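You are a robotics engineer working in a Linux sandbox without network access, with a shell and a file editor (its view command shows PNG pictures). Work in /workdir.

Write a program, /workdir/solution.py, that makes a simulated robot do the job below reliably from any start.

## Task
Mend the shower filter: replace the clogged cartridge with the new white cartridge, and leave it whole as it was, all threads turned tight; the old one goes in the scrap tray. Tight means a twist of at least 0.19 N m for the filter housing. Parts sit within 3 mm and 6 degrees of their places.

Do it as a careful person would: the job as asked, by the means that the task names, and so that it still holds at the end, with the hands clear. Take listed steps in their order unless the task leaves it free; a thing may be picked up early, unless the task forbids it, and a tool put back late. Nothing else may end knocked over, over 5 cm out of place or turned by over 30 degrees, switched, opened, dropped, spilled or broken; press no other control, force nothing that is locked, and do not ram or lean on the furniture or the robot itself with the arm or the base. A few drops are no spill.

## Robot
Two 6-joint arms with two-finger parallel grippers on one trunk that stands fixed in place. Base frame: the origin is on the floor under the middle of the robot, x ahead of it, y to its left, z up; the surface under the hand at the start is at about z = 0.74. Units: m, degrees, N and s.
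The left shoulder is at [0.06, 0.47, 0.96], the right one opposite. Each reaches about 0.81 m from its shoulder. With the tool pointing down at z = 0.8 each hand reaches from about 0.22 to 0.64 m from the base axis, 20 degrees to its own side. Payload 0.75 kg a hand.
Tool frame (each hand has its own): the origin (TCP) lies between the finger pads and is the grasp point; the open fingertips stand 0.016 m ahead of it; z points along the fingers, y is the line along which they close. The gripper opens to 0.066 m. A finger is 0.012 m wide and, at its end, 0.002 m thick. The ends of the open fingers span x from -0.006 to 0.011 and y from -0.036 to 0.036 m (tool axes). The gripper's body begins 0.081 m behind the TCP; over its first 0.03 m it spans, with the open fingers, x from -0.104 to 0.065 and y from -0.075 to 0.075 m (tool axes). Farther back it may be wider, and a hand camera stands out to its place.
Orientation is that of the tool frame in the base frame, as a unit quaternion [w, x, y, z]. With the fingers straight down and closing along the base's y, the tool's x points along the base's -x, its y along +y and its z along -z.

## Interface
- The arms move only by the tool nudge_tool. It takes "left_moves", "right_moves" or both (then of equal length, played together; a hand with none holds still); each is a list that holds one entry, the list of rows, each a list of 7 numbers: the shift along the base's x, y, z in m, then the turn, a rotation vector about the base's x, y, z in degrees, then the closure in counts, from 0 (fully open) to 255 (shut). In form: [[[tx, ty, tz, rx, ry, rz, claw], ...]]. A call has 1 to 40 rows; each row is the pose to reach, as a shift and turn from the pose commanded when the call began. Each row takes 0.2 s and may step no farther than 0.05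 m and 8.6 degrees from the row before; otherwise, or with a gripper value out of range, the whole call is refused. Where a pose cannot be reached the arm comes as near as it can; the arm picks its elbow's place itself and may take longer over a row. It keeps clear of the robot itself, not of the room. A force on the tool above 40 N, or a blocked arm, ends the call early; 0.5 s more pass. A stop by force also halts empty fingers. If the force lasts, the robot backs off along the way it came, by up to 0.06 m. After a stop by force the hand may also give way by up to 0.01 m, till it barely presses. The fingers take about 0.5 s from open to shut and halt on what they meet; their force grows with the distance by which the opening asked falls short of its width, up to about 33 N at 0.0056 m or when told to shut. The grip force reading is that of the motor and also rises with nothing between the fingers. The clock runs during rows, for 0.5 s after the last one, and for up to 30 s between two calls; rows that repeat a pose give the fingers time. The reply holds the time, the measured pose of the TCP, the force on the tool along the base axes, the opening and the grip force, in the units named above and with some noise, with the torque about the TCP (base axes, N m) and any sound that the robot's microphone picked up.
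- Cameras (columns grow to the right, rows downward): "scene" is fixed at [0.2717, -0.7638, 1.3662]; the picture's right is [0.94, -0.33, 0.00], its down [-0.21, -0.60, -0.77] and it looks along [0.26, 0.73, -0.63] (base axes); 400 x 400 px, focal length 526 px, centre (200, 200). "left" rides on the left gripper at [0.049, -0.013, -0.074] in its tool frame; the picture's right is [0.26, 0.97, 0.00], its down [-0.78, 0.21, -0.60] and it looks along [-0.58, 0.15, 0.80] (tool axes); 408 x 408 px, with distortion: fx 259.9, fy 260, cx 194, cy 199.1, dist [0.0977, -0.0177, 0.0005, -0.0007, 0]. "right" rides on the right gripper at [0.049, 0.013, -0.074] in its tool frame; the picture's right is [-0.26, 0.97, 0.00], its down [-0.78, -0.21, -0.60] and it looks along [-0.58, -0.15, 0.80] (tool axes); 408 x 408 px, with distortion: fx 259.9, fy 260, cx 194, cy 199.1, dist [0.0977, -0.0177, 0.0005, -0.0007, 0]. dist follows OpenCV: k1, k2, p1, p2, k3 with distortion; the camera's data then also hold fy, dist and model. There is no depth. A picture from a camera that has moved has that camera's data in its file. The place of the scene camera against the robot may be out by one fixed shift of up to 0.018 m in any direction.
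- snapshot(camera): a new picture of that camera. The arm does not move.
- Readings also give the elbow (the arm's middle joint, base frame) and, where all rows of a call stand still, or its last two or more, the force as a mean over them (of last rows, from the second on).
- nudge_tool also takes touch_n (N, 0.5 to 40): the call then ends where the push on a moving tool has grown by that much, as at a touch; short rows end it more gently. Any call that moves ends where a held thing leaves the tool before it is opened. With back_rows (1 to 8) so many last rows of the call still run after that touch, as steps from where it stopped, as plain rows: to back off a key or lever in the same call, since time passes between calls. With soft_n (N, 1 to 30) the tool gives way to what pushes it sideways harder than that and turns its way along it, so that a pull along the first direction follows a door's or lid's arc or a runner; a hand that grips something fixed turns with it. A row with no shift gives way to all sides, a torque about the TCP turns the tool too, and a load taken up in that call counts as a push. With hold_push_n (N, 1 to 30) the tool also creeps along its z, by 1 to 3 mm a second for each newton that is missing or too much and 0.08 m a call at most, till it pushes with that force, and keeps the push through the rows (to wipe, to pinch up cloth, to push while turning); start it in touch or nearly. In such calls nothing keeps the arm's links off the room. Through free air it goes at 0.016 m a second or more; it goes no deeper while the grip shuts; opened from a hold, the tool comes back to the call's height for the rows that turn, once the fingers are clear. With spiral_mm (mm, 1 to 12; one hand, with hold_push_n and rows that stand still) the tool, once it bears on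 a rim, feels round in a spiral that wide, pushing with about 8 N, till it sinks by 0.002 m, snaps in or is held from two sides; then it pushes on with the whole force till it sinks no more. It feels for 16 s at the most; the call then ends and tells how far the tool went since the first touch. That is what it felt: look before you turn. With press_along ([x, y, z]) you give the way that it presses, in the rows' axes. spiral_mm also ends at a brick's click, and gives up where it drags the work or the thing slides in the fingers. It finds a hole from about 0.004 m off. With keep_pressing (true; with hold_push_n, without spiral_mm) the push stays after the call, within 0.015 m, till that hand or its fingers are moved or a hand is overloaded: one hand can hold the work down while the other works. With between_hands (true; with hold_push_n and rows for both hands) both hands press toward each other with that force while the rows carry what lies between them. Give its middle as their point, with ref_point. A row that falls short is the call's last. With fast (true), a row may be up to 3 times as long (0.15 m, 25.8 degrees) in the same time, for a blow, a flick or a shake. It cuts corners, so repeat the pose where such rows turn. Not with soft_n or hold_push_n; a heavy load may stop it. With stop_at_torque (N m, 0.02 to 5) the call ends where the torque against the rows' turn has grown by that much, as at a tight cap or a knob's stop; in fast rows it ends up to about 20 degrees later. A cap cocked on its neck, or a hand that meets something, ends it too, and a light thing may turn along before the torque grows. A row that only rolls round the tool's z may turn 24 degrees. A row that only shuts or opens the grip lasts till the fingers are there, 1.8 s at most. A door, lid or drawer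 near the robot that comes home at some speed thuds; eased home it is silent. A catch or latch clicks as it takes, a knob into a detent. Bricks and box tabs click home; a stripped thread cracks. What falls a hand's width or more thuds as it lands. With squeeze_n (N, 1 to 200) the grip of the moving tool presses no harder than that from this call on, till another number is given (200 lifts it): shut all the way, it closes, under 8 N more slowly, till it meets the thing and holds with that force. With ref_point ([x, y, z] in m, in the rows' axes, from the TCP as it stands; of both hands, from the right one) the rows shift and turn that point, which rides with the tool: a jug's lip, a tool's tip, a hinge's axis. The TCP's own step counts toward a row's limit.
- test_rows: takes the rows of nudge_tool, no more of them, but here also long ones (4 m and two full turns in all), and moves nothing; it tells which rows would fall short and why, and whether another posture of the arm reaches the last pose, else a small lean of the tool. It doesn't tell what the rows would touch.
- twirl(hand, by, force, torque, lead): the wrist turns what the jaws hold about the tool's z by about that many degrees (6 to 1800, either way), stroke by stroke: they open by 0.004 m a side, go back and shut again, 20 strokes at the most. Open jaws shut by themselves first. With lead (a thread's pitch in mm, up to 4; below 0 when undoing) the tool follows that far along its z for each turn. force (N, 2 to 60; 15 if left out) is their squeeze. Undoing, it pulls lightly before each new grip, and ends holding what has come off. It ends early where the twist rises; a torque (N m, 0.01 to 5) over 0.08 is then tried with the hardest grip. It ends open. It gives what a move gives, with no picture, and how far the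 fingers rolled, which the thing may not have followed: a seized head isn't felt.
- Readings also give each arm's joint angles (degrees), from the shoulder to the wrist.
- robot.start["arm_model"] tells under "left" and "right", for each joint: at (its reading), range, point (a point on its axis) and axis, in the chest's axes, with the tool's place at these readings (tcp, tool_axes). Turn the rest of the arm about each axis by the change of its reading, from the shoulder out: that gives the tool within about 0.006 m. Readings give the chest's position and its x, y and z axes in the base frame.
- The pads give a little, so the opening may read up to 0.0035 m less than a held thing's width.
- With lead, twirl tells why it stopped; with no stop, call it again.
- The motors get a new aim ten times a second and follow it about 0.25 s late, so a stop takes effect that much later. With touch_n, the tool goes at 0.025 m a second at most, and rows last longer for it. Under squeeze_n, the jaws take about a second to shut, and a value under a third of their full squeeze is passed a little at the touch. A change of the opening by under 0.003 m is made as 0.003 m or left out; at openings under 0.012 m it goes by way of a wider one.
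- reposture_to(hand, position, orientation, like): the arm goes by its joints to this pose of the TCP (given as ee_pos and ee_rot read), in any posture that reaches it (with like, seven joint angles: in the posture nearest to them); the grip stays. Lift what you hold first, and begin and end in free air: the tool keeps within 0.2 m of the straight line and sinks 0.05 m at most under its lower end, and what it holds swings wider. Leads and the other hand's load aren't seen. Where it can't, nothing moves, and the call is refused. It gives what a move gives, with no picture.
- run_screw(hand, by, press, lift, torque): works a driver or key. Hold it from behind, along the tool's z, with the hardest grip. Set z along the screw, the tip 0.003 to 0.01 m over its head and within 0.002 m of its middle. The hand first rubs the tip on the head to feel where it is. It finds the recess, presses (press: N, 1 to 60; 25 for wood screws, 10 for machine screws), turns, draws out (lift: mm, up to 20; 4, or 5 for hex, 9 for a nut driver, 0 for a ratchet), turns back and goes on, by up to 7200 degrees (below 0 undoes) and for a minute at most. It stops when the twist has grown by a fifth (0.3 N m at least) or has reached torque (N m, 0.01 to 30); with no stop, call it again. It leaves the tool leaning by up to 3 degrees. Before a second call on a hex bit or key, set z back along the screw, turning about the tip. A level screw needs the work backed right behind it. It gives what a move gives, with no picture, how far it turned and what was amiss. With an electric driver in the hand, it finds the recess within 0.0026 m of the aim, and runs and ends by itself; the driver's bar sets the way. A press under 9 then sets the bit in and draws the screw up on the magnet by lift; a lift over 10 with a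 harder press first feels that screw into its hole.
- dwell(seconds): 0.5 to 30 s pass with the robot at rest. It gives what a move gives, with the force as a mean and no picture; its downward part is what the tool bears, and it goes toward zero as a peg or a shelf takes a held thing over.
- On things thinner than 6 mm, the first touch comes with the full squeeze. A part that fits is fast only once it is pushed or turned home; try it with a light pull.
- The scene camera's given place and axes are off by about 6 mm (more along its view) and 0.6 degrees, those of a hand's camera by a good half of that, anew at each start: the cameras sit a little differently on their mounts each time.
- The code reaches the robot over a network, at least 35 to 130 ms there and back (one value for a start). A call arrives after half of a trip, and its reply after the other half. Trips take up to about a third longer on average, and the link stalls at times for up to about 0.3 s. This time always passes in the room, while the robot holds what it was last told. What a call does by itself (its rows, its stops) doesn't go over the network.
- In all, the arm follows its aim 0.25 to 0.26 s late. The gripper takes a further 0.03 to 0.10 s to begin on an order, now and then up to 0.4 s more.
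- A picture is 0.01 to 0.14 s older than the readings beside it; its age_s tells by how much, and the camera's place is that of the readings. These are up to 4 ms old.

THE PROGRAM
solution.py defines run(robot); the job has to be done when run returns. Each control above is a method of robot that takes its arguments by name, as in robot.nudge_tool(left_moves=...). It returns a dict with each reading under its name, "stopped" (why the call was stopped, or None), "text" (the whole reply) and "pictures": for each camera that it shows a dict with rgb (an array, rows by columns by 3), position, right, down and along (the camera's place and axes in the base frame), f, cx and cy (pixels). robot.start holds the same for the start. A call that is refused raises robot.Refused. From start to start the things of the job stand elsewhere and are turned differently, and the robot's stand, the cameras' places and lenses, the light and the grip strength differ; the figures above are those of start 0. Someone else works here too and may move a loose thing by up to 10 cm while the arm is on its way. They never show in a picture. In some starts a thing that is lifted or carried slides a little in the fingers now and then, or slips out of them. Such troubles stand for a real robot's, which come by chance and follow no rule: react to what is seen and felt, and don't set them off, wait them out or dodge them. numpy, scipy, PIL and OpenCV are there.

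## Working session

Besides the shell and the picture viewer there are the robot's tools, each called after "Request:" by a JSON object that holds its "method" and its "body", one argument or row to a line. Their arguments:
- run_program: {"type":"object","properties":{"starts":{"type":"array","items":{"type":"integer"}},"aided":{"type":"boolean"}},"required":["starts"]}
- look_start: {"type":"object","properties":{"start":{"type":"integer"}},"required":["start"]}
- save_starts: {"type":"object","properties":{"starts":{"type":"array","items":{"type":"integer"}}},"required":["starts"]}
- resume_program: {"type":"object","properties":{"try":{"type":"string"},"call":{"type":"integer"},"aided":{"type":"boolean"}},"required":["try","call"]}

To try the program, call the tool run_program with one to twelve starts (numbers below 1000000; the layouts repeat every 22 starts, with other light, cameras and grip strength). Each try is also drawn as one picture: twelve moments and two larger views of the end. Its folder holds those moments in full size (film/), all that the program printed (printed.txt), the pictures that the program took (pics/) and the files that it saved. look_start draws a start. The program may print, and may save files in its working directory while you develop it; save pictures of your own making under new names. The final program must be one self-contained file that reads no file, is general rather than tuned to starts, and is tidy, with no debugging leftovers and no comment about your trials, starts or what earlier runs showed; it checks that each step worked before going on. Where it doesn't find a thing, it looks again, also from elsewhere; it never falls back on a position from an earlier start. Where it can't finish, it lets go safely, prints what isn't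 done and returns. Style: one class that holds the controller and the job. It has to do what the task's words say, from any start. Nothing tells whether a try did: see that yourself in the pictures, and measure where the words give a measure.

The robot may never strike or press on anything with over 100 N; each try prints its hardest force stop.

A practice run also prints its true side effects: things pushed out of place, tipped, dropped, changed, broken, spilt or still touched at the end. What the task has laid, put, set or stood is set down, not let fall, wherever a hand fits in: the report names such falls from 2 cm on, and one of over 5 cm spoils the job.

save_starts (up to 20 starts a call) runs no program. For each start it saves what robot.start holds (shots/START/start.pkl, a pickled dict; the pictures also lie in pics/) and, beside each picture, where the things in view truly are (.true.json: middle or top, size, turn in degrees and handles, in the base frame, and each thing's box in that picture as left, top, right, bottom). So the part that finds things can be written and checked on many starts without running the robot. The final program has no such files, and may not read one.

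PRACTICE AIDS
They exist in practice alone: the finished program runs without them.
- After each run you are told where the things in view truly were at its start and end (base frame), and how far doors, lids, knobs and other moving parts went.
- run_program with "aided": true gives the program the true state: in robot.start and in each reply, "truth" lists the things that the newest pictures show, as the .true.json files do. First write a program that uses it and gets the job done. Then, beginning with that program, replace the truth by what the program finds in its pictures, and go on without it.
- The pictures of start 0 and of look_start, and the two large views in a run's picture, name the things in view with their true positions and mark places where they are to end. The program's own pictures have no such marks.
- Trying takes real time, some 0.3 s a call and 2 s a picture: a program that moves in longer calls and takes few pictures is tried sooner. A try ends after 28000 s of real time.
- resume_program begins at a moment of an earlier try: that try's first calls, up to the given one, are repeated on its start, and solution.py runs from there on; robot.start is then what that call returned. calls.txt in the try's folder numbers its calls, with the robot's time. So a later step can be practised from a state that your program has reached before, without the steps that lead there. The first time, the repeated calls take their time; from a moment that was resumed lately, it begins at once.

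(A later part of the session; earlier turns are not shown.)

View /workdir/dev/m_scene0.png

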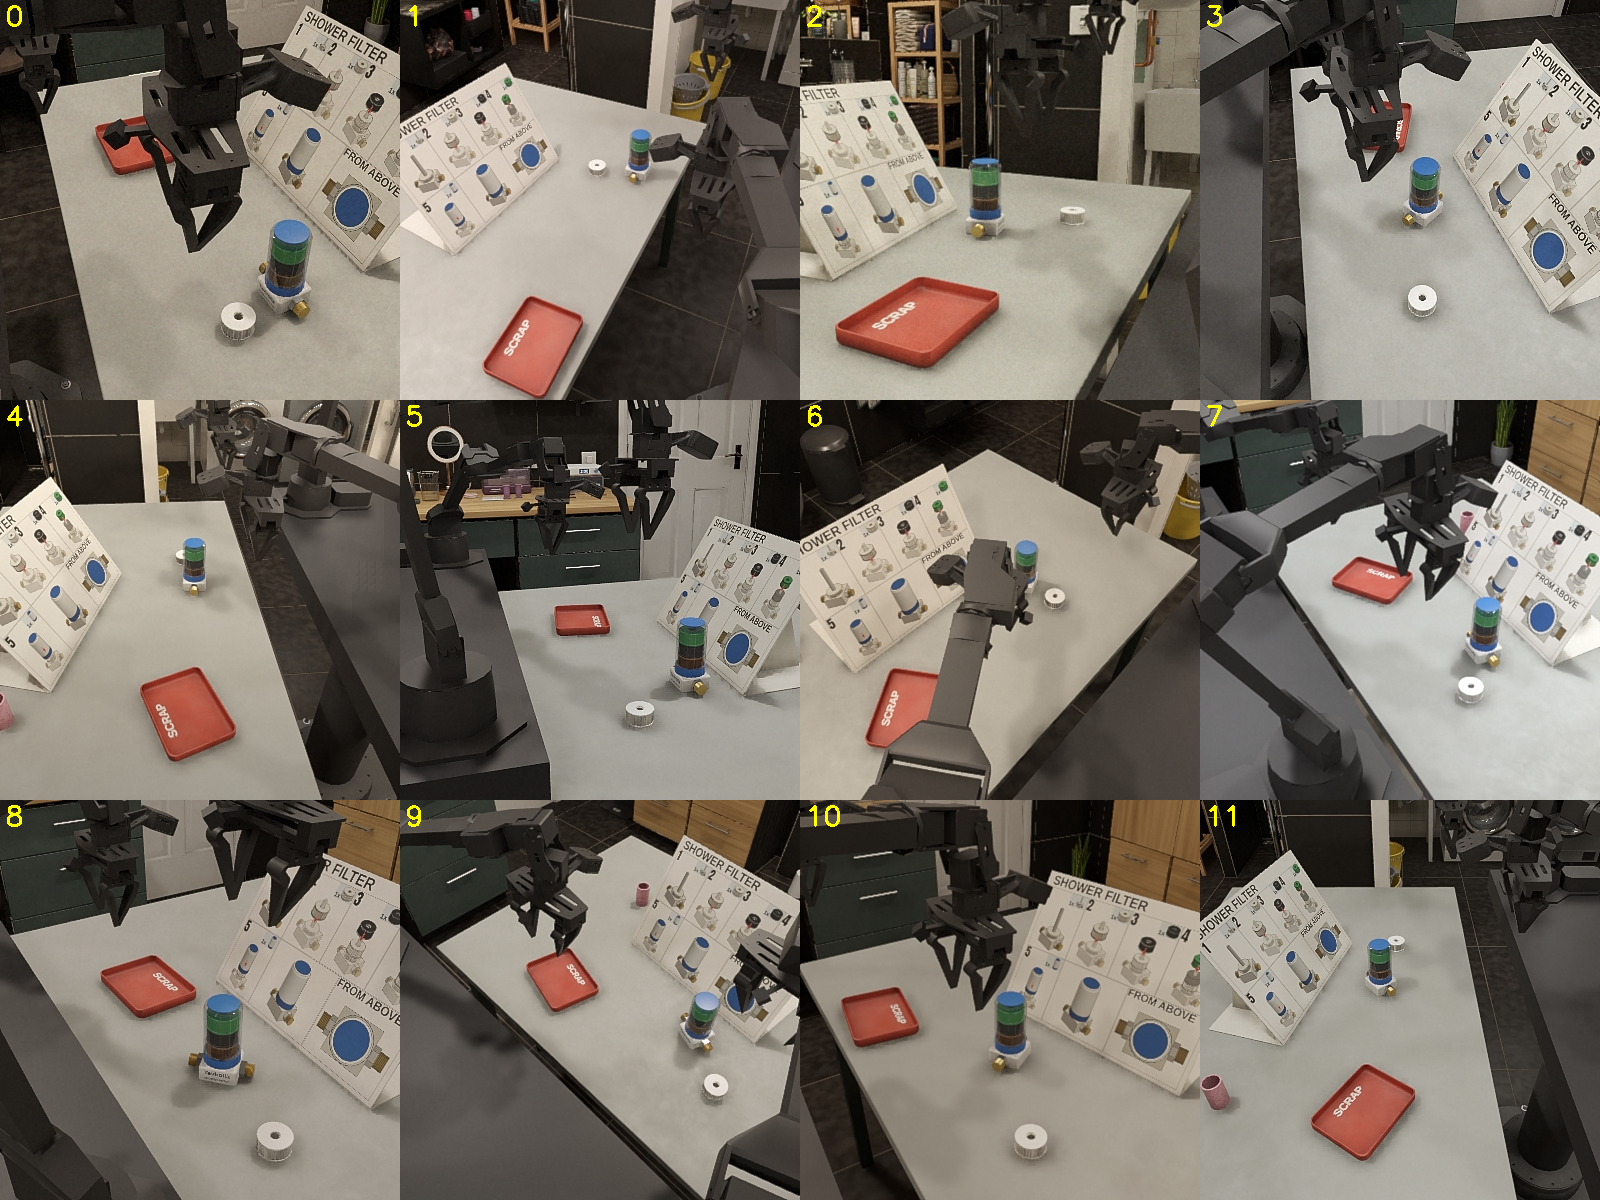

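View /workdir/dev/m_scene1.png

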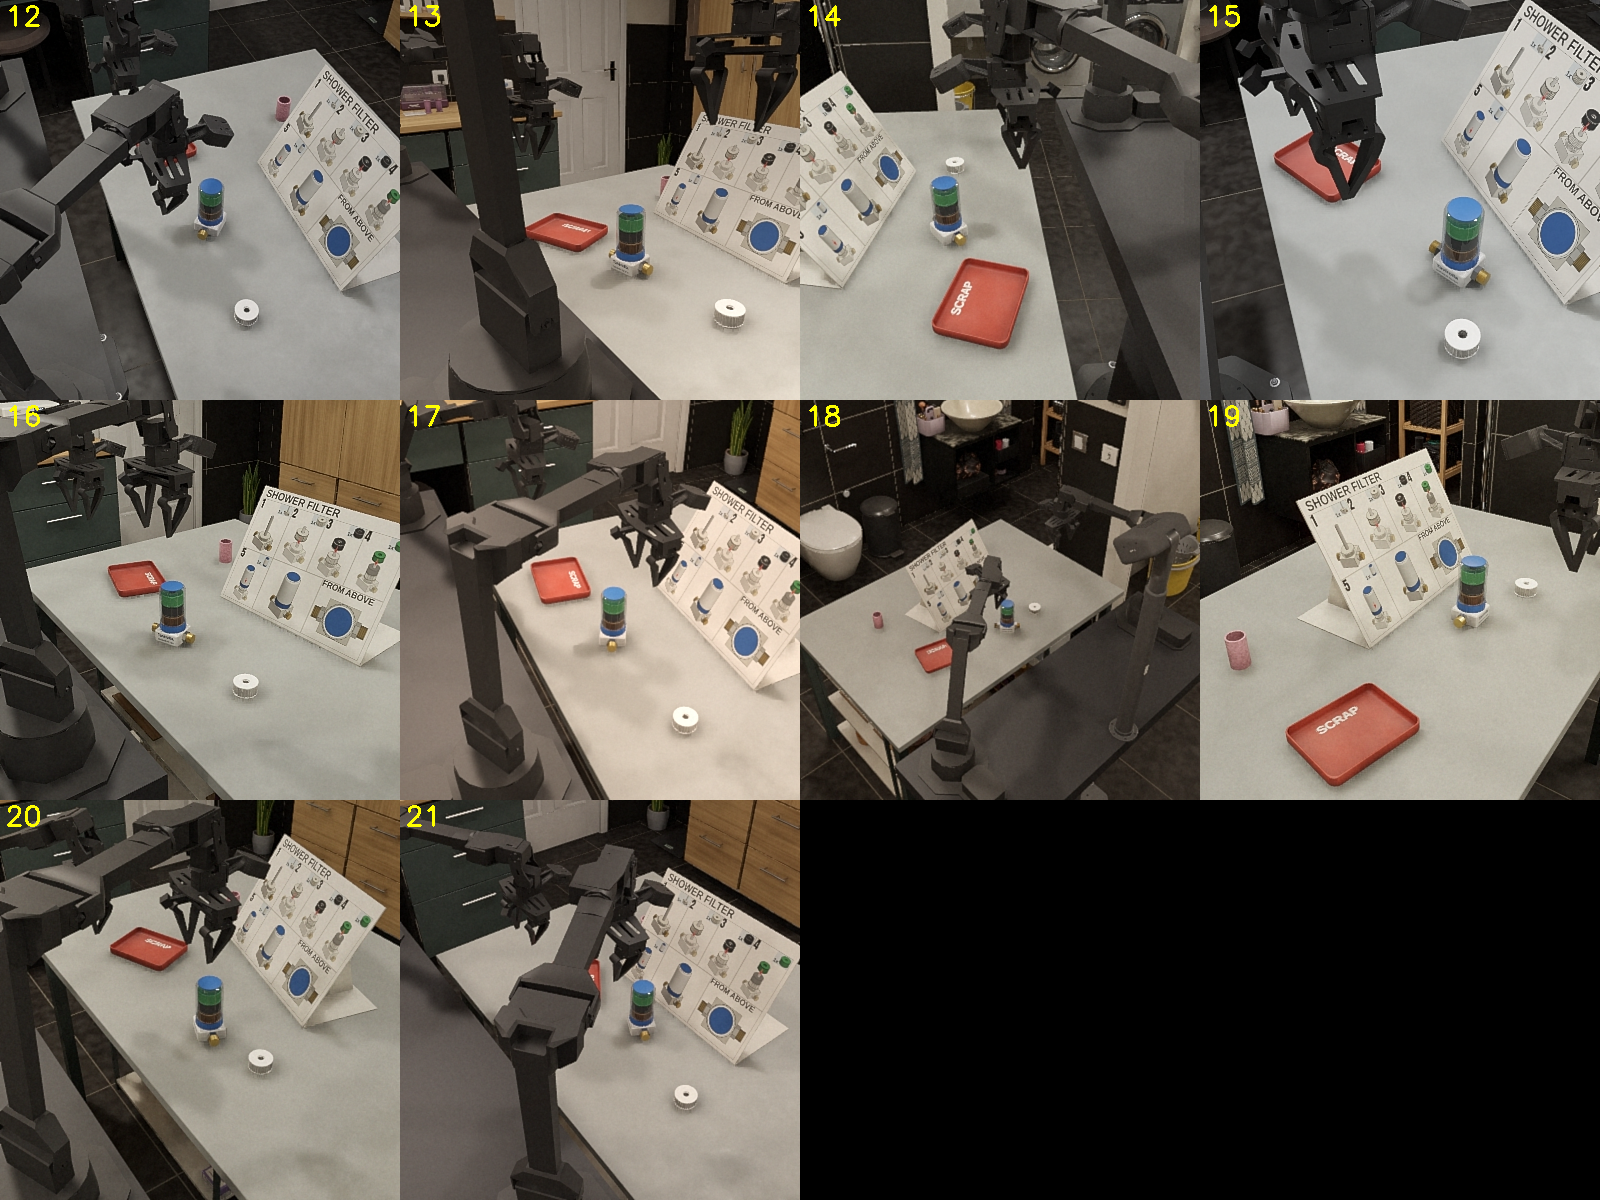

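```bash
cd /workdir; cat > dev/z.py <<'E'
import pickle, numpy as np, cv2, json
def g(s,c='scene'): return pickle.load(open(f'shots/{s}/start.pkl','rb'))['pictures'][c]['rgb'][:,:,::-1]
def up(a,k): return cv2.resize(a,None,fx=k,fy=k,interpolation=cv2.INTER_CUBIC)
a=up(g(8)[180:300,170:280],6); b=up(g(15)[185:305,210:320],6); c=up(g(2)[140:260,130:240],6)
cv2.imwrite('dev/z1.png',np.hstack([a,b,c]))
a=up(g(10)[60:300,190:400],4); b=up(g(19)[40:280,90:300],4)
cv2.imwrite('dev/z2.png',np.hstack([a,b]))
E
python3 dev/z.py
```

```text
(no output)
```

View /workdir/dev/z1.png

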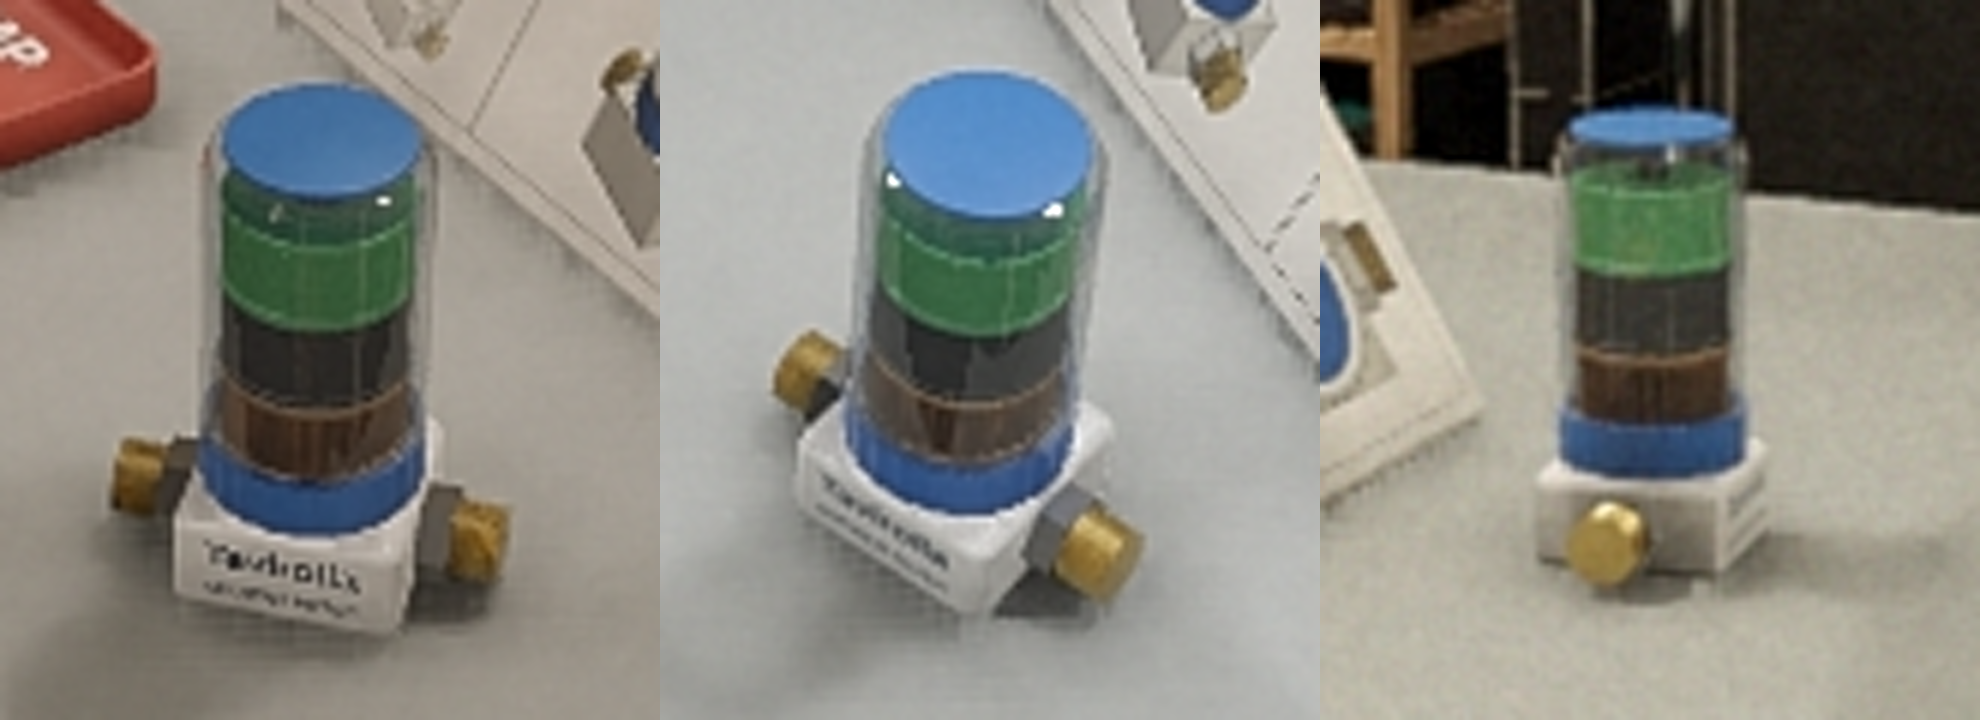

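View /workdir/dev/z2.png

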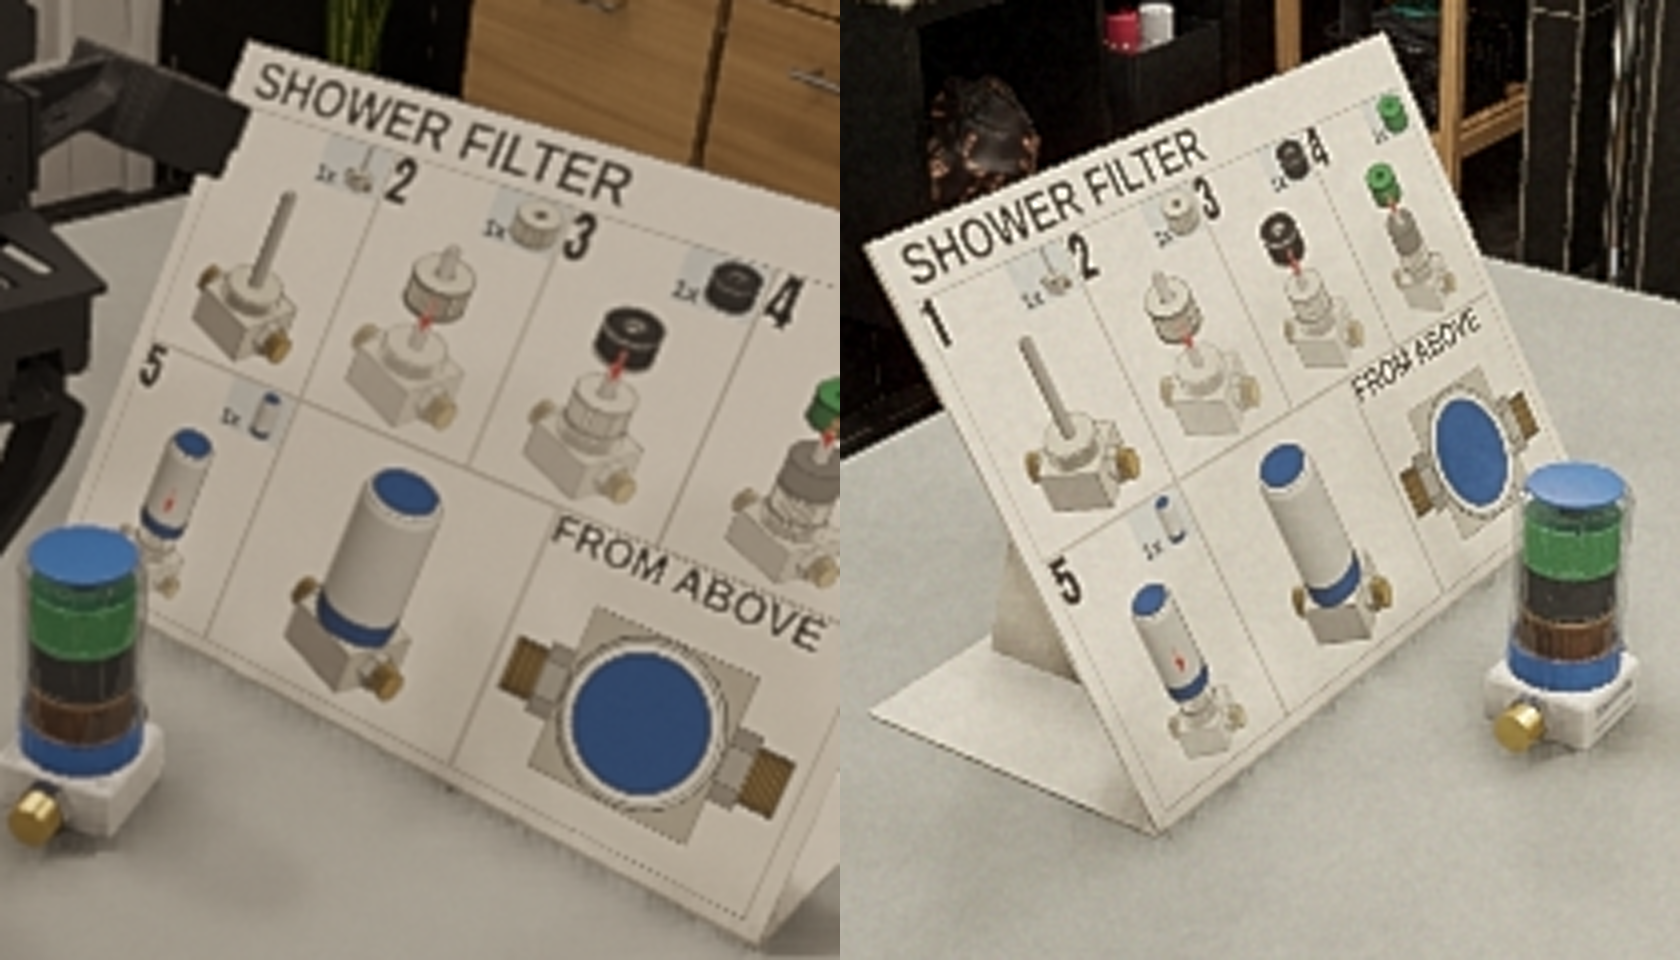

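View /workdir/dev/m_right0.png

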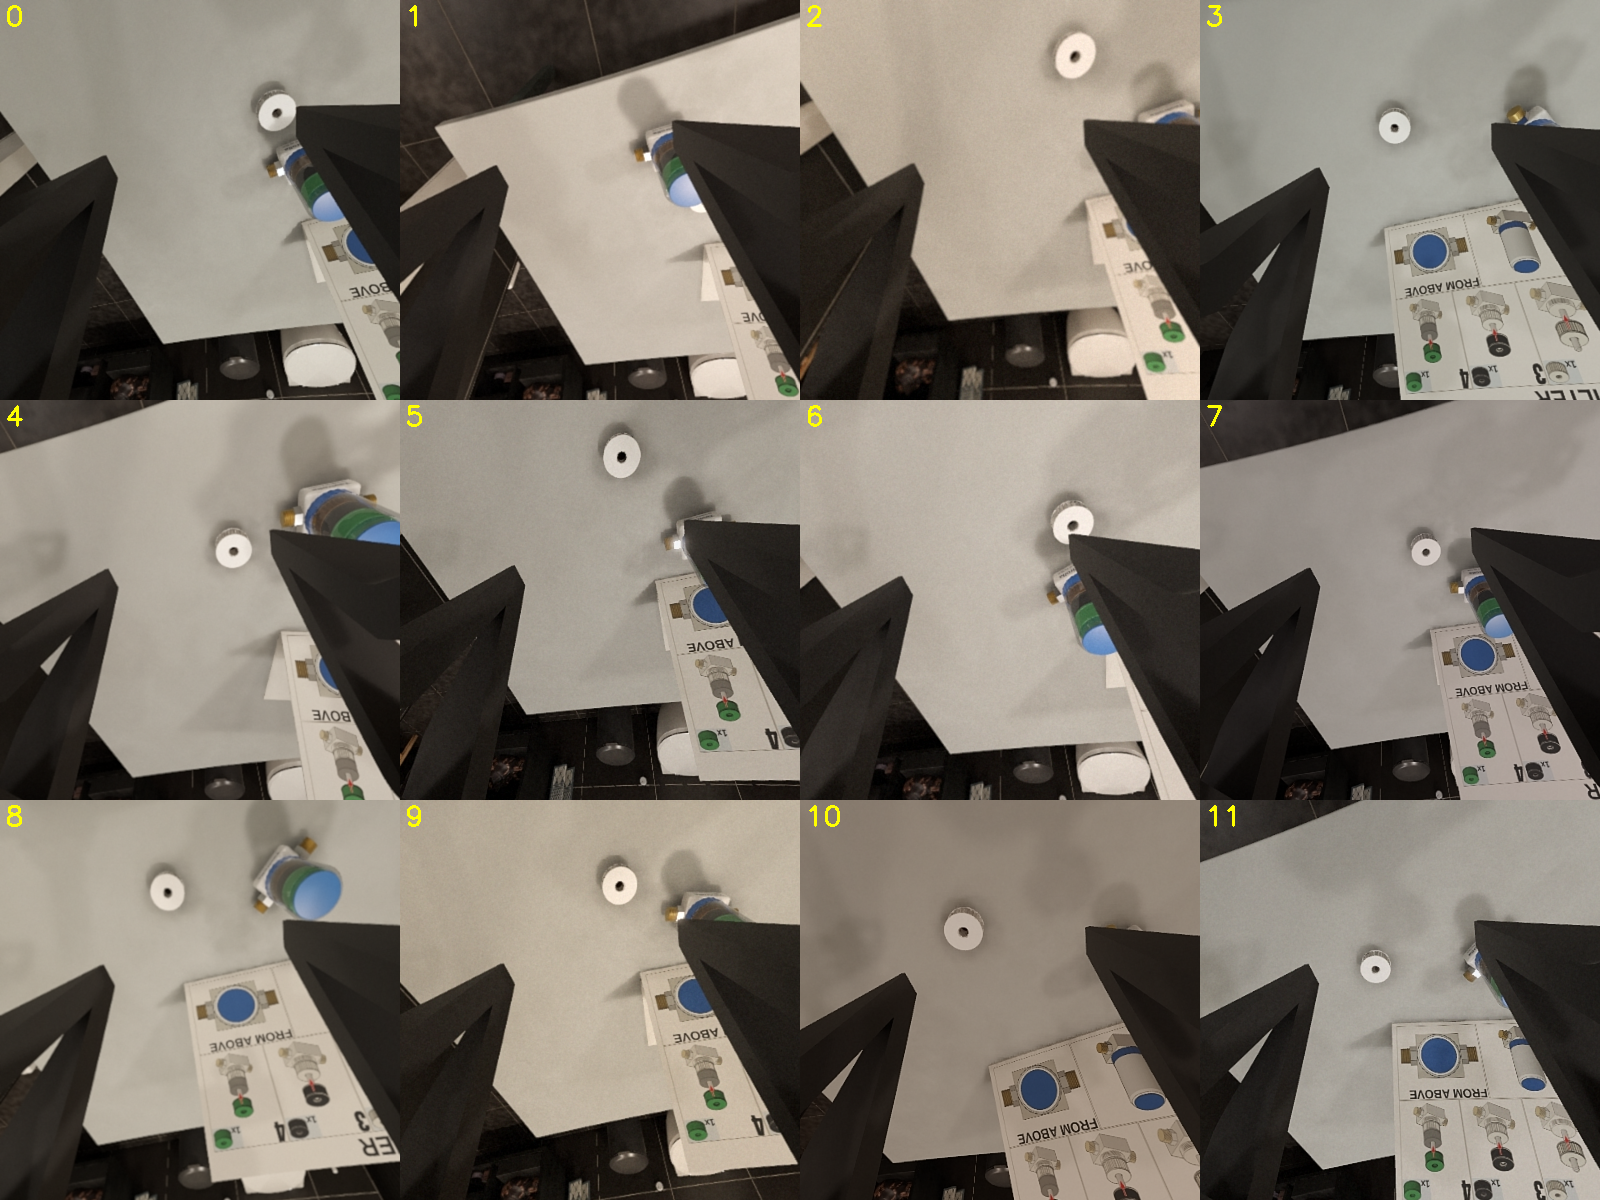

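```bash
cd /workdir; cat > solution.py <<'E'
import numpy as np, time, os, sys, pickle
from scipy.spatial.transform import Rotation as Rot

def quat(q): return Rot.from_quat([q[1],q[2],q[3],q[0]])
DOWN=Rot.from_matrix(np.diag([-1.,1,-1]))
def run(robot):
    print(os.getcwd(), os.listdir('.'), os.path.exists('/workdir/dev'), [m for m in dir(robot) if not m.startswith('__')])
    st={'r':robot.start,'claw':0}
    print(robot.start['truth'])
    log=[robot.start]
    def go(p,R,claw=0,**kw):
        r=st['r']
        d=np.array(p)-r['right_ee_pos']; w=(R*quat(r['right_ee_rot']).inv()).as_rotvec(degrees=True)
        n=int(max(1,np.ceil(np.linalg.norm(d)/0.02),np.ceil(np.linalg.norm(w)/6)))
        rows=[[*(d*k/n),*(w*k/n),claw] for k in range(1,n+1)]
        t=time.time()
        r=robot.nudge_tool(right_moves=[[list(map(float,x)) for x in rows]],**kw)
        print('real',round(time.time()-t,2),'t',r['t'],'err',np.round(np.array(r['right_ee_pos'])-p,4),np.round((quat(r['right_ee_rot'])*R.inv()).as_rotvec(degrees=True),2),r['right_contact_force'],r['right_ft_torque'],r['stopped'],list(r['pictures']))
        st['r']=r; log.append(r)
        return r
    H=np.array([t for t in robot.start['truth'] if t['name']=='filter housing'][0]['centre'])
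    r=go([H[0]-0.1,H[1],0.98],DOWN); print(r['text']); print(r.keys())
    r=go([H[0]-0.1,H[1],0.98],DOWN)
    r=go([H[0]-0.1,H[1],0.98],DOWN)
    r=robot.snapshot(camera='right'); print(r['text'],r.keys()); log.append(r)
    r=go([H[0],H[1],0.95],DOWN)
    r=go([H[0],H[1],0.95],DOWN)
    r=robot.snapshot(camera='right'); log.append(r)
    r=go([H[0],H[1],0.90],DOWN)
    r=go([H[0],H[1],0.90],DOWN)
    r=robot.snapshot(camera='right'); log.append(r)
    r=robot.snapshot(camera='scene'); log.append(r)
    r=robot.test_rows(right_moves=[[[0.3,0,0,0,0,0,0]]]); print(r)
    r=robot.dwell(seconds=0.5); print(r['text'])
    pickle.dump(log,open('log.pkl','wb'))
E
```

```text
(no output)
```

Request:
{"method": "run_program", "body": {
  "starts": [0],
  "aided": true
}}

```text
start 0: the program ran to its end; ended at 10 s after 13 calls; force stops 0; side effects: none; picture: runs/004_start0/film.png
truly, at the start (base frame, m): filter head middle [0.569, -0.313, 0.801], turned -81.0 degrees; white cartridge middle [0.483, -0.344, 0.752], turned -78.0 degrees; black cartridge middle [0.569, -0.313, 0.819], turned -81.0 degrees; green cartridge middle [0.569, -0.313, 0.844], turned -81.0 degrees; filter housing middle [0.569, -0.313, 0.821], turned -81.0 degrees; clogged cartridge middle [0.569, -0.313, 0.794], turned -81.0 degrees; scrap top [0.455, 0.149, 0.744], turned -86.0 degrees; scrap tray middle [0.455, 0.149, 0.751], turned -86.0 degrees
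truly, at the end (base frame, m): filter head middle [0.569, -0.313, 0.801], turned -81.0 degrees; white cartridge middle [0.483, -0.344, 0.752], turned -78.0 degrees; black cartridge middle [0.569, -0.313, 0.819], turned -81.0 degrees; green cartridge middle [0.569, -0.313, 0.844], turned -81.0 degrees; filter housing middle [0.569, -0.313, 0.821], turned -81.0 degrees; clogged cartridge middle [0.569, -0.313, 0.794], turned -81.0 degrees; scrap top [0.455, 0.149, 0.744], turned -86.0 degrees; leaflet middle [0.777, -0.095, 0.873], turned -83.0 degrees; scrap tray middle [0.455, 0.149, 0.751], turned -86.0 degrees
 0.32 t 8.4 err [-0.0001 -0.0003 -0.0008] [ 0.   -0.23  0.  ] [-0.8, 0.3, 1.6] [0.03, -0.02, 0.0] None []
{'stopped': None, 'text': 'right hand would fall short: row 1 (row 1: the arm is stretched; short by 0.24 m and 0.0 degrees; no clear posture reaches the last pose from here)', 'right hand would fall short': 'row 1 (row 1: the arm is stretched; short by 0.24 m and 0.0 degrees; no clear posture reaches the last pose from here)', 'truth': [{'name': 'filter head', 'centre': [0.569, -0.313, 0.801], 'size': [0.103, 0.06, 0.123], 'yaw': -81.0, 'tilt': 0, 'foot_top_z': [0.74, 0.863]}, {'name': 'white cartridge', 'centre': [0.483, -0.344, 0.752], 'size': [0.047, 0.047, 0.025], 'yaw': -78.0, 'tilt': 0, 'foot_top_z': [0.74, 0.765]}, {'name': 'black cartridge', 'centre': [0.569, -0.313, 0.819], 'size': [0.047, 0.047, 0.025], 'yaw': -81.0, 'tilt': 0, 'foot_top_z': [0.807, 0.832]}, {'name': 'green cartridge', 'centre': [0.569, -0.313, 0.844], 'size': [0.047, 0.047, 0.025], 'yaw': -81.0, 'tilt': 0, 'foot_top_z': [0.832, 0.857]}, {'name': 'filter housing', 'centre': [0.569, -0.313, 0.821], 'size': [0.058, 0.058, 0.102], 'yaw': -81.0, 'tilt': 0, 'foot_top_z': [0.77, 0.873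]}, {'name': 'clogged cartridge', 'centre': [0.569, -0.313, 0.794], 'size': [0.047, 0.047, 0.025], 'yaw': -81.0, 'tilt': 0, 'foot_top_z': [0.782, 0.807]}, {'name': 'scrap', 'top': [0.455, 0.149, 0.744], 'size': [0.164, 0.124], 'yaw': -86.0}, {'name': 'leaflet', 'centre': [0.777, -0.095, 0.873], 'size': [0.42, 0.193, 0.265], 'yaw': -83.0, 'tilt': 0, 'foot_top_z': [0.74, 1.005]}, {'name': 'scrap tray', 'centre': [0.455, 0.149, 0.751], 'size': [0.17, 0.13, 0.022], 'yaw': -86.0, 'tilt': 0, 'foot_top_z': [0.74, 0.762]}], 'pictures': {}}
t: 9.7
left_ee_pos: [0.2871, -0.0201, 0.9777]
left_ee_rot: [-0.003, 0.003, 1.0, 0.008]
left_contact_force: [0.3, 2.2, 0.2]
left_mean force: [-0.62, 1.01, 0.06]
left_ft_torque: [0.02, -0.02, 0.01]
left_grip_width: 0.0659
left_gripper_force: 0.1
left_joint angles: [65.1, 42.2, 0.0, 41.1, 0.0, 97.7, 64.7]
left_elbow: [0.1629, 0.247, 1.1421]
right_ee_pos: [0.5686, -0.3134, 0.8987]
right_ee_rot: [0.001, 0.0, 1.0, 0.0]
right_contact_force: [-1.7, 0.0, 1.6]
right_mean force: [-1.9, -0.58, 1.61]
right_ft_torque: [-0.01, -0.08, -0.02]
right_grip_width: 0.0659
right_gripper_force: 0.1
right_joint angles: [17.1, 39.6, 0.0, 61.0, 0.0, 79.4, 17.1]
right_elbow: [0.286, -0.4, 1.1529]
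chest position: [-0.0002, 0.0001, 0.9601]
chest axes: [[1.0, 0.0, 0.0], [0.0, 1.0, 0.0], [0.0, 0.0, 1.0]]
```

```bash
cd /workdir/runs/004_start0; ls -R . | head -50; cut -c1-400 printed.txt | head -70; cat calls.txt | cut -c1-200
```

```text
.:
calls.txt
film
film.png
log.pkl
pics
printed.txt
solution.py

./film:
00_0s.png
01_0s.png
02_6s.png
03_6s.png
04_6s.png
05_6s.png
06_9s.png
07_9s.png
08_9s.png
09_9s.png
10_10s.png
11_10s.png

./pics:
000_left.json
000_left.png
000_right.json
000_right.png
000_scene.json
000_scene.png
004_right.json
004_right.png
008_right.json
008_right.png
011_right.json
011_right.png
012_scene.json
012_scene.png
/workdir/runs/004_start0 ['.link', 'solution.py', 'printed.txt', 'pics'] True ['Refused', '_answer', '_n', 'start']
[{'name': 'filter head', 'centre': [0.569, -0.313, 0.801], 'size': [0.103, 0.06, 0.123], 'yaw': -81.0, 'tilt': 0, 'foot_top_z': [0.74, 0.863]}, {'name': 'white cartridge', 'centre': [0.483, -0.344, 0.752], 'size': [0.047, 0.047, 0.025], 'yaw': -78.0, 'tilt': 0, 'foot_top_z': [0.74, 0.765]}, {'name': 'black cartridge', 'centre': [0.569, -0.313, 0.819], 'size': [0.047, 0.047, 0.025], 'yaw': -81.0, '
real 0.73 t 2.2 err [-0.0038 -0.0015 -0.002 ] [-0.34  0.57 -0.23] [-6.5, -3.1, -0.7] [0.0, 0.21, -0.03] None []
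t: 2.2
left_ee_pos: [0.2871, -0.0199, 0.9777]
left_ee_rot: [-0.003, 0.003, 1.0, 0.008]
left_contact_force: [0.2, 1.0, -0.2]
left_ft_torque: [0.03, 0.01, 0.03]
left_grip_width: 0.0659
left_gripper_force: 0.0
left_joint angles: [65.1, 42.2, 0.0, 41.1, 0.0, 97.7, 64.7]
left_elbow: [0.1629, 0.247, 1.1421]
right_ee_pos: [0.4652, -0.3145, 0.978]
right_ee_rot: [-0.005, 0.002, 1.0, -0.003]
right_contact_force: [-6.5, -3.1, -0.7]
right_ft_torque: [0.0, 0.21, -0.03]
right_grip_width: 0.0659
right_gripper_force: 0.1
right_joint angles: [21.0, 16.3, 0.0, 84.0, 0.0, 80.5, 21.2]
right_elbow: [0.1919, -0.419, 1.231]
right joints allow a turn about the tool's z of: [150.0, -190.0]
chest position: [-0.0002, 0.0001, 0.9601]
chest axes: [[1.0, 0.0, 0.0], [0.0, 1.0, 0.0], [0.0, 0.0, 1.0]]
dict_keys(['stopped', 'text', 't', 'left_ee_pos', 'left_ee_rot', 'left_contact_force', 'left_ft_torque', 'left_grip_width', 'left_gripper_force', 'left_joint angles', 'left_elbow', 'right_ee_pos', 'right_ee_rot', 'right_contact_force', 'right_ft_torque', 'right_grip_width', 'right_gripper_force', 'right_joint angles', 'right_elbow', "right joints allow a turn about the tool's z of", 'chest positio
real 0.3 t 2.9 err [0.0004 0.0001 0.0005] [ 0.   -0.23  0.34] [-8.2, -2.0, -0.3] [-0.08, 0.2, -0.03] None []
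real 0.3 t 3.7 err [0.0016 0.0006 0.0002] [ 0.11 -0.46 -0.11] [-2.8, -1.7, -0.6] [-0.09, 0.11, 0.0] None []
taken dict_keys(['stopped', 'text', 'taken', 'truth', 'pictures'])
real 0.67 t 5.6 err [-0.0005  0.0004 -0.002 ] [-0.11  0.34  0.  ] [-10.7, -3.7, -2.9] [0.0, -0.17, -0.05] None []
real 0.61 t 6.4 err [ 0.0005  0.0001 -0.002 ] [0.   0.34 0.  ] [-9.9, -3.2, -2.0] [-0.02, -0.06, 0.01] None []
real 0.48 t 7.6 err [0.002  0.0005 0.0065] [ 0.34 -0.92  0.  ] [1.7, -0.3, 2.7] [0.0, 0.16, 0.02] None []
real 0.32 t 8.4 err [-0.0001 -0.0003 -0.0008] [ 0.   -0.23  0.  ] [-0.8, 0.3, 1.6] [0.03, -0.02, 0.0] None []
{'stopped': None, 'text': 'right hand would fall short: row 1 (row 1: the arm is stretched; short by 0.24 m and 0.0 degrees; no clear posture reaches the last pose from here)', 'right hand would fall short': 'row 1 (row 1: the arm is stretched; short by 0.24 m and 0.0 degrees; no clear posture reaches the last pose from here)', 'truth': [{'name': 'filter head', 'centre': [0.569, -0.313, 0.801], 's
t: 9.7
left_ee_pos: [0.2871, -0.0201, 0.9777]
left_ee_rot: [-0.003, 0.003, 1.0, 0.008]
left_contact_force: [0.3, 2.2, 0.2]
left_mean force: [-0.62, 1.01, 0.06]
left_ft_torque: [0.02, -0.02, 0.01]
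left_grip_width: 0.0659
left_gripper_force: 0.1
left_joint angles: [65.1, 42.2, 0.0, 41.1, 0.0, 97.7, 64.7]
left_elbow: [0.1629, 0.247, 1.1421]
right_ee_pos: [0.5686, -0.3134, 0.8987]
right_ee_rot: [0.001, 0.0, 1.0, 0.0]
right_contact_force: [-1.7, 0.0, 1.6]
right_mean force: [-1.9, -0.58, 1.61]
right_ft_torque: [-0.01, -0.08, -0.02]
right_grip_width: 0.0659
right_gripper_force: 0.1
right_joint angles: [17.1, 39.6, 0.0, 61.0, 0.0, 79.4, 17.1]
right_elbow: [0.286, -0.4, 1.1529]
chest position: [-0.0002, 0.0001, 0.9601]
chest axes: [[1.0, 0.0, 0.0], [0.0, 1.0, 0.0], [0.0, 0.0, 1.0]]
1 2.2 s nudge_tool
2 2.9 s nudge_tool
3 3.7 s nudge_tool
4 3.8 s snapshot
5 5.6 s nudge_tool
6 6.4 s nudge_tool
7 6.4 s snapshot
8 7.6 s nudge_tool
9 8.4 s nudge_tool
10 8.5 s snapshot
11 8.6 s snapshot
12 8.6 s test_rows
13 9.7 s dwell
```

```bash
cd /workdir; cat > dev/mont.py <<'E'
import sys, cv2, numpy as np, os
# usage: mont.py out scale ncol files...
out,k,nc=sys.argv[1],float(sys.argv[2]),int(sys.argv[3])
ims=[]
for f in sys.argv[4:]:
    im=cv2.imread(f); im=cv2.resize(im,(int(408*k),int(408*k)),interpolation=cv2.INTER_CUBIC if k>1 else cv2.INTER_AREA)
    cv2.putText(im,os.path.basename(f)[:-4],(4,16),0,0.55,(0,255,255),1); ims.append(im)
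while len(ims)%nc: ims.append(np.zeros_like(ims[0]))
cv2.imwrite(out,np.vstack([np.hstack(ims[i:i+nc]) for i in range(0,len(ims),nc)]))
E
python3 dev/mont.py dev/v.png 1.5 2 runs/004_start0/pics/{004,008,011}_right.png runs/004_start0/pics/012_scene.png
```

```text
(no output)
```

View /workdir/dev/v.png

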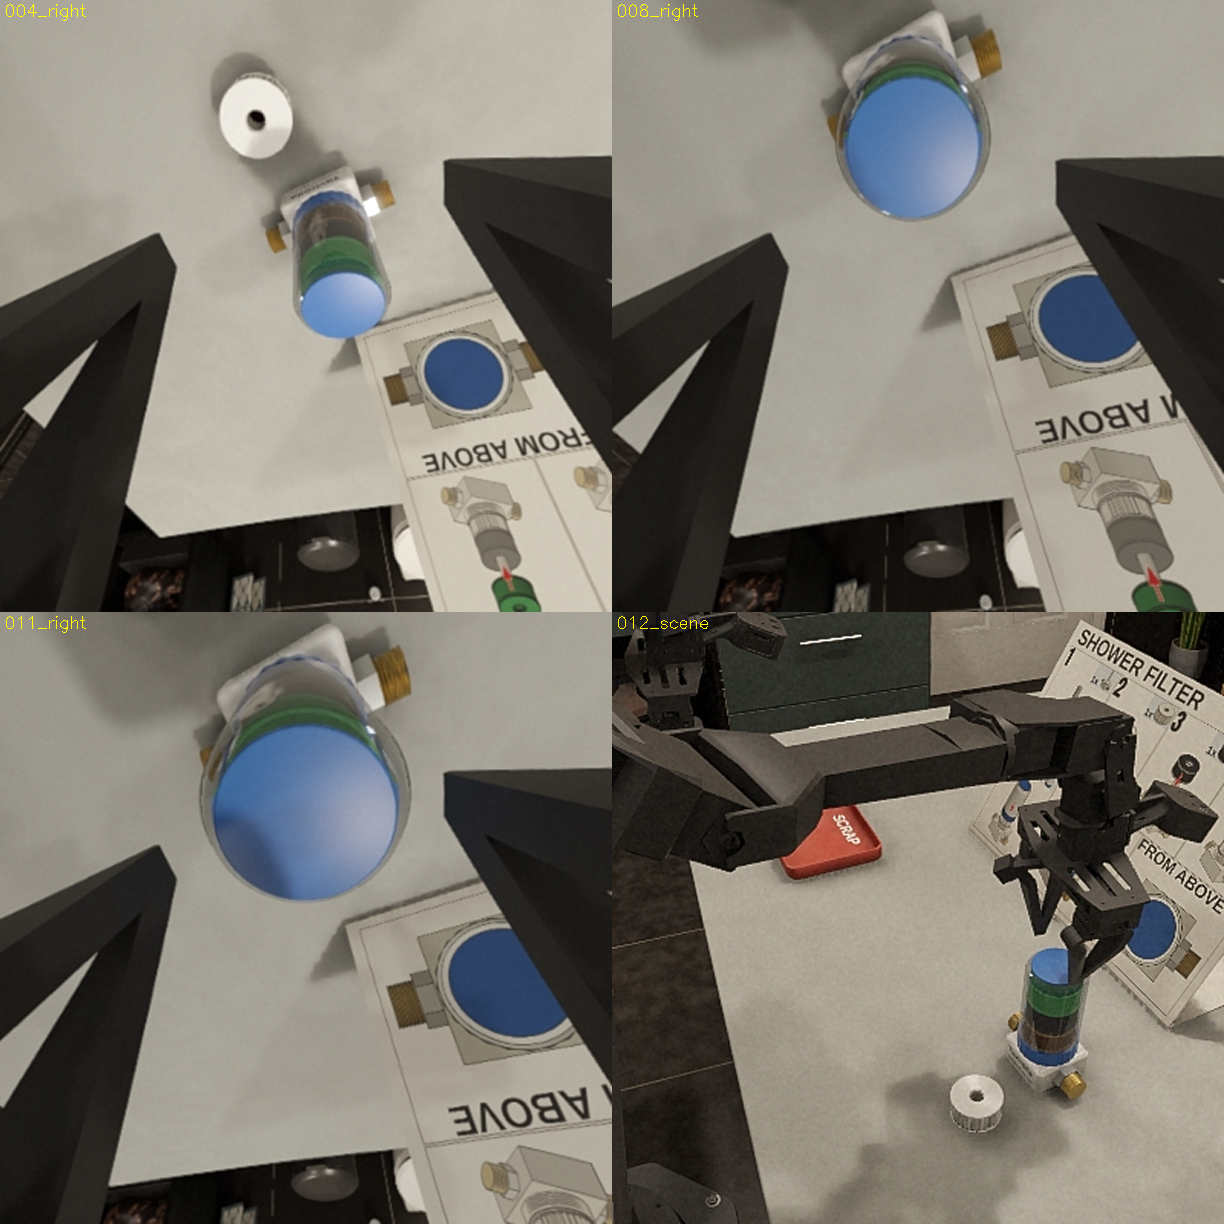

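```bash
cd /workdir; cat > dev/base.py <<'E'
import numpy as np, time, os, sys, pickle
from scipy.spatial.transform import Rotation as Rot
np.set_printoptions(precision=4,suppress=True,linewidth=200)
def quat(q): return Rot.from_quat([q[1],q[2],q[3],q[0]])
DOWN=Rot.from_matrix(np.diag([-1.,1,-1]))
def rz(a): return Rot.from_euler('z',a,degrees=True)
class B:
    def __init__(s,robot):
        s.robot=robot; s.r=robot.start; s.claw={'left':0,'right':0}; s.log=[('start',robot.start)]; s.truth={}
        s.upd(robot.start)
    def upd(s,r):
        for t in r.get('truth',[]): s.truth[t['name']]=t
        if 'right_ee_pos' in r: s.r=r
    def call(s,name,**kw):
        r=getattr(s.robot,name)(**kw); s.log.append((name,r)); s.upd(r); return r
    def pos(s,h): return np.array(s.r[h+'_ee_pos'])
    def rot(s,h): return quat(s.r[h+'_ee_rot'])
    def show(s,h,tag=''):
        r=s.r
        print(len(s.log)-1,tag,h[0],'t',r['t'],'p',s.pos(h),'rv',np.round((s.rot(h)*DOWN.inv()).as_rotvec(degrees=True),1),'F',r[h+'_contact_force'],'T',r[h+'_ft_torque'],'w',r[h+'_grip_width'],r[h+'_gripper_force'],r['stopped'],r.get('sound',''))
    def extra(s):
        print('   ',[l for l in s.r['text'].split('\n') if not l.startswith(('left_','right_','chest','t:'))])
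    def rel(s,h,d,w=(0,0,0),claw=None,step=0.02,astep=6,hold=0,**kw):
        if claw is not None: s.claw[h]=claw
        d=np.array(d,float); w=np.array(w,float)
        n=int(min(40-hold,max(1,np.ceil(np.linalg.norm(d)/step),np.ceil(np.linalg.norm(w)/astep))))
        rows=[[*map(float,d*min(k,n)/n),*map(float,w*min(k,n)/n),s.claw[h]] for k in range(1,n+1+hold)]
        r=s.call('nudge_tool',**{h+'_moves':[rows]},**kw); s.show(h); return r
    def go(s,h,p,R,n=1,**kw):
        for i in range(n):
            d=np.array(p)-s.pos(h); w=(R*s.rot(h).inv()).as_rotvec(degrees=True)
            r=s.rel(h,d,w,**kw)
        return r
    def snap(s,c): return s.call('snapshot',camera=c)['pictures'][c]
    def tr(s,*names):
        for n in names:
            t=s.truth[n]; print('    ',n,t['centre'],'yaw',t['yaw'],'tilt',t['tilt'])
    def save(s): pickle.dump(s.log,open('log.pkl','wb'))
E
cat > solution.py <<'E'
import sys; sys.path.insert(0,'/workdir/dev')
from base import *
def run(robot):
    b=B(robot); h='right'
    H=np.array(b.truth['filter housing']['centre'])
    b.go(h,[H[0],H[1],0.95],DOWN,2)
    b.go(h,[H[0],H[1],0.90],DOWN,2)
    b.go(h,[H[0],H[1],0.85],DOWN,2,step=0.01)
    b.snap(h); b.snap('scene'); b.tr('filter head','filter housing')
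    b.rel(h,[0,0,0],claw=255); b.extra()
    b.snap(h); b.tr('filter head','filter housing')
    for i in range(3):
        b.rel(h,[0,0,0],[0,0,15],astep=3); b.extra()
        b.snap(h); b.tr('filter head','filter housing')
    b.rel(h,[0,0,0.02],step=0.005); b.extra()
    b.snap(h); b.snap('scene'); b.tr('filter head','filter housing')
    b.call('dwell',seconds=1); print(b.r['text'])
    b.rel(h,[0,0,-0.02],step=0.005); b.extra()
    b.rel(h,[0,0,0],claw=0); b.extra()
    b.snap(h); b.tr('filter head','filter housing')
    b.save()
E
```

```text
(no output)
```

Request:
{"method": "run_program", "body": {
  "starts": [0],
  "aided": true
}}

```text
start 0: the program ran to its end; ended at 21 s after 23 calls; force stops 0; side effects: none; picture: runs/005_start0/film.png
truly, at the start (base frame, m): filter head middle [0.569, -0.313, 0.801], turned -81.0 degrees; white cartridge middle [0.483, -0.344, 0.752], turned -78.0 degrees; black cartridge middle [0.569, -0.313, 0.819], turned -81.0 degrees; green cartridge middle [0.569, -0.313, 0.844], turned -81.0 degrees; filter housing middle [0.569, -0.313, 0.821], turned -81.0 degrees; clogged cartridge middle [0.569, -0.313, 0.794], turned -81.0 degrees; scrap top [0.455, 0.149, 0.744], turned -86.0 degrees; scrap tray middle [0.455, 0.149, 0.751], turned -86.0 degrees
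truly, at the end (base frame, m): filter head middle [0.568, -0.312, 0.801], turned -37.0 degrees; white cartridge middle [0.483, -0.344, 0.752], turned -78.0 degrees; black cartridge middle [0.567, -0.312, 0.819], turned -37.0 degrees; green cartridge middle [0.567, -0.312, 0.844], turned -37.0 degrees; filter housing middle [0.568, -0.312, 0.821], turned -37.0 degrees; clogged cartridge middle [0.567, -0.312, 0.794], turned -37.0 degrees; scrap top [0.455, 0.149, 0.744], turned -86.0 degrees; leaflet middle [0.777, -0.095, 0.873], turned -83.0 degrees; scrap tray middle [0.455, 0.149, 0.751], turned -86.0 degrees
1.7] T [0.04, -0.08, -0.07] w 0.0578 32.3 None 
    ["right joints allow a turn about the tool's z of: [170.0, -170.0]"]
     filter head [0.571, -0.319, 0.802] yaw -67.0 tilt 0
     filter housing [0.571, -0.319, 0.822] yaw -67.0 tilt 0
13  r t 13.2 p [ 0.5683 -0.3136  0.8476] rv [ 0.1  0.1 29.3] F [-0.5, -0.8, 3.4] T [-0.12, -0.13, -0.14] w 0.0578 32.6 None 
    ["right joints allow a turn about the tool's z of: [180.0, -160.0]"]
     filter head [0.57, -0.313, 0.802] yaw -52.0 tilt 0
     filter housing [0.57, -0.313, 0.821] yaw -52.0 tilt 0
15  r t 14.8 p [ 0.57   -0.3232  0.8479] rv [-0.1  0.7 43.6] F [-10.7, -5.9, 3.5] T [-0.28, -0.43, -0.13] w 0.0578 32.6 None 
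    ["right joints allow a turn about the tool's z of: [200.0, -140.0]"]
     filter head [0.571, -0.322, 0.802] yaw -38.0 tilt 1
     filter housing [0.571, -0.322, 0.822] yaw -38.0 tilt 1
17  r t 16.3 p [ 0.563  -0.3151  0.8517] rv [ 0.5  2.4 45.1] F [-6.1, -2.2, -6.5] T [-0.01, -0.17, 0.01] w 0.0578 32.8 None 
    ["right joints allow a turn about the tool's z of: [200.0, -140.0]"]
     filter head [0.563, -0.314, 0.805] yaw -37.0 tilt 2
     filter housing [0.564, -0.314, 0.825] yaw -37.0 tilt 2
t: 18.0
left_ee_pos: [0.2871, -0.0201, 0.9776]
left_ee_rot: [-0.003, 0.004, 1.0, 0.008]
left_contact_force: [-0.1, 0.4, -0.3]
left_mean force: [-0.55, 0.85, -0.33]
left_ft_torque: [0.0, 0.01, 0.01]
left_grip_width: 0.0659
left_gripper_force: 0.0
left_joint angles: [65.1, 42.2, 0.0, 41.1, 0.0, 97.7, 64.7]
left_elbow: [0.1629, 0.247, 1.1421]
right_ee_pos: [0.5633, -0.315, 0.8521]
right_ee_rot: [-0.02, -0.383, 0.923, 0.004]
right_contact_force: [-4.9, -1.4, -5.8]
right_mean force: [-5.89, -1.84, -6.51]
right_ft_torque: [0.03, -0.2, -0.02]
right_grip_width: 0.0578
right_gripper_force: 32.4
right_joint angles: [17.0, 42.9, 0.0, 64.2, 0.2, 75.4, -28.2]
right_elbow: [0.2972, -0.3971, 1.139]
chest position: [-0.0001, 0.0001, 0.9601]
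chest axes: [[1.0, 0.0, -0.0001], [0.0, 1.0, 0.0001], [0.0001, -0.0001, 1.0]]
21  r t 19.4 p [ 0.5673 -0.3138  0.8479] rv [ 0.2  0.9 45. ] F [1.7, 0.5, 7.7] T [-0.12, 0.14, -0.06] w 0.0578 32.6 None 
    ["right joints allow a turn about the tool's z of: [200.0, -140.0]"]
22  r t 21.2 p [ 0.567  -0.3137  0.8481] rv [ 0.4  1.1 45. ] F [0.9, 0.5, -0.4] T [-0.05, 0.03, 0.0] w 0.0659 0.2 None 
    ["right joints allow a turn about the tool's z of: [200.0, -140.0]"]
     filter head [0.568, -0.312, 0.801] yaw -37.0 tilt 0
     filter housing [0.568, -0.312, 0.821] yaw -37.0 tilt 0
```

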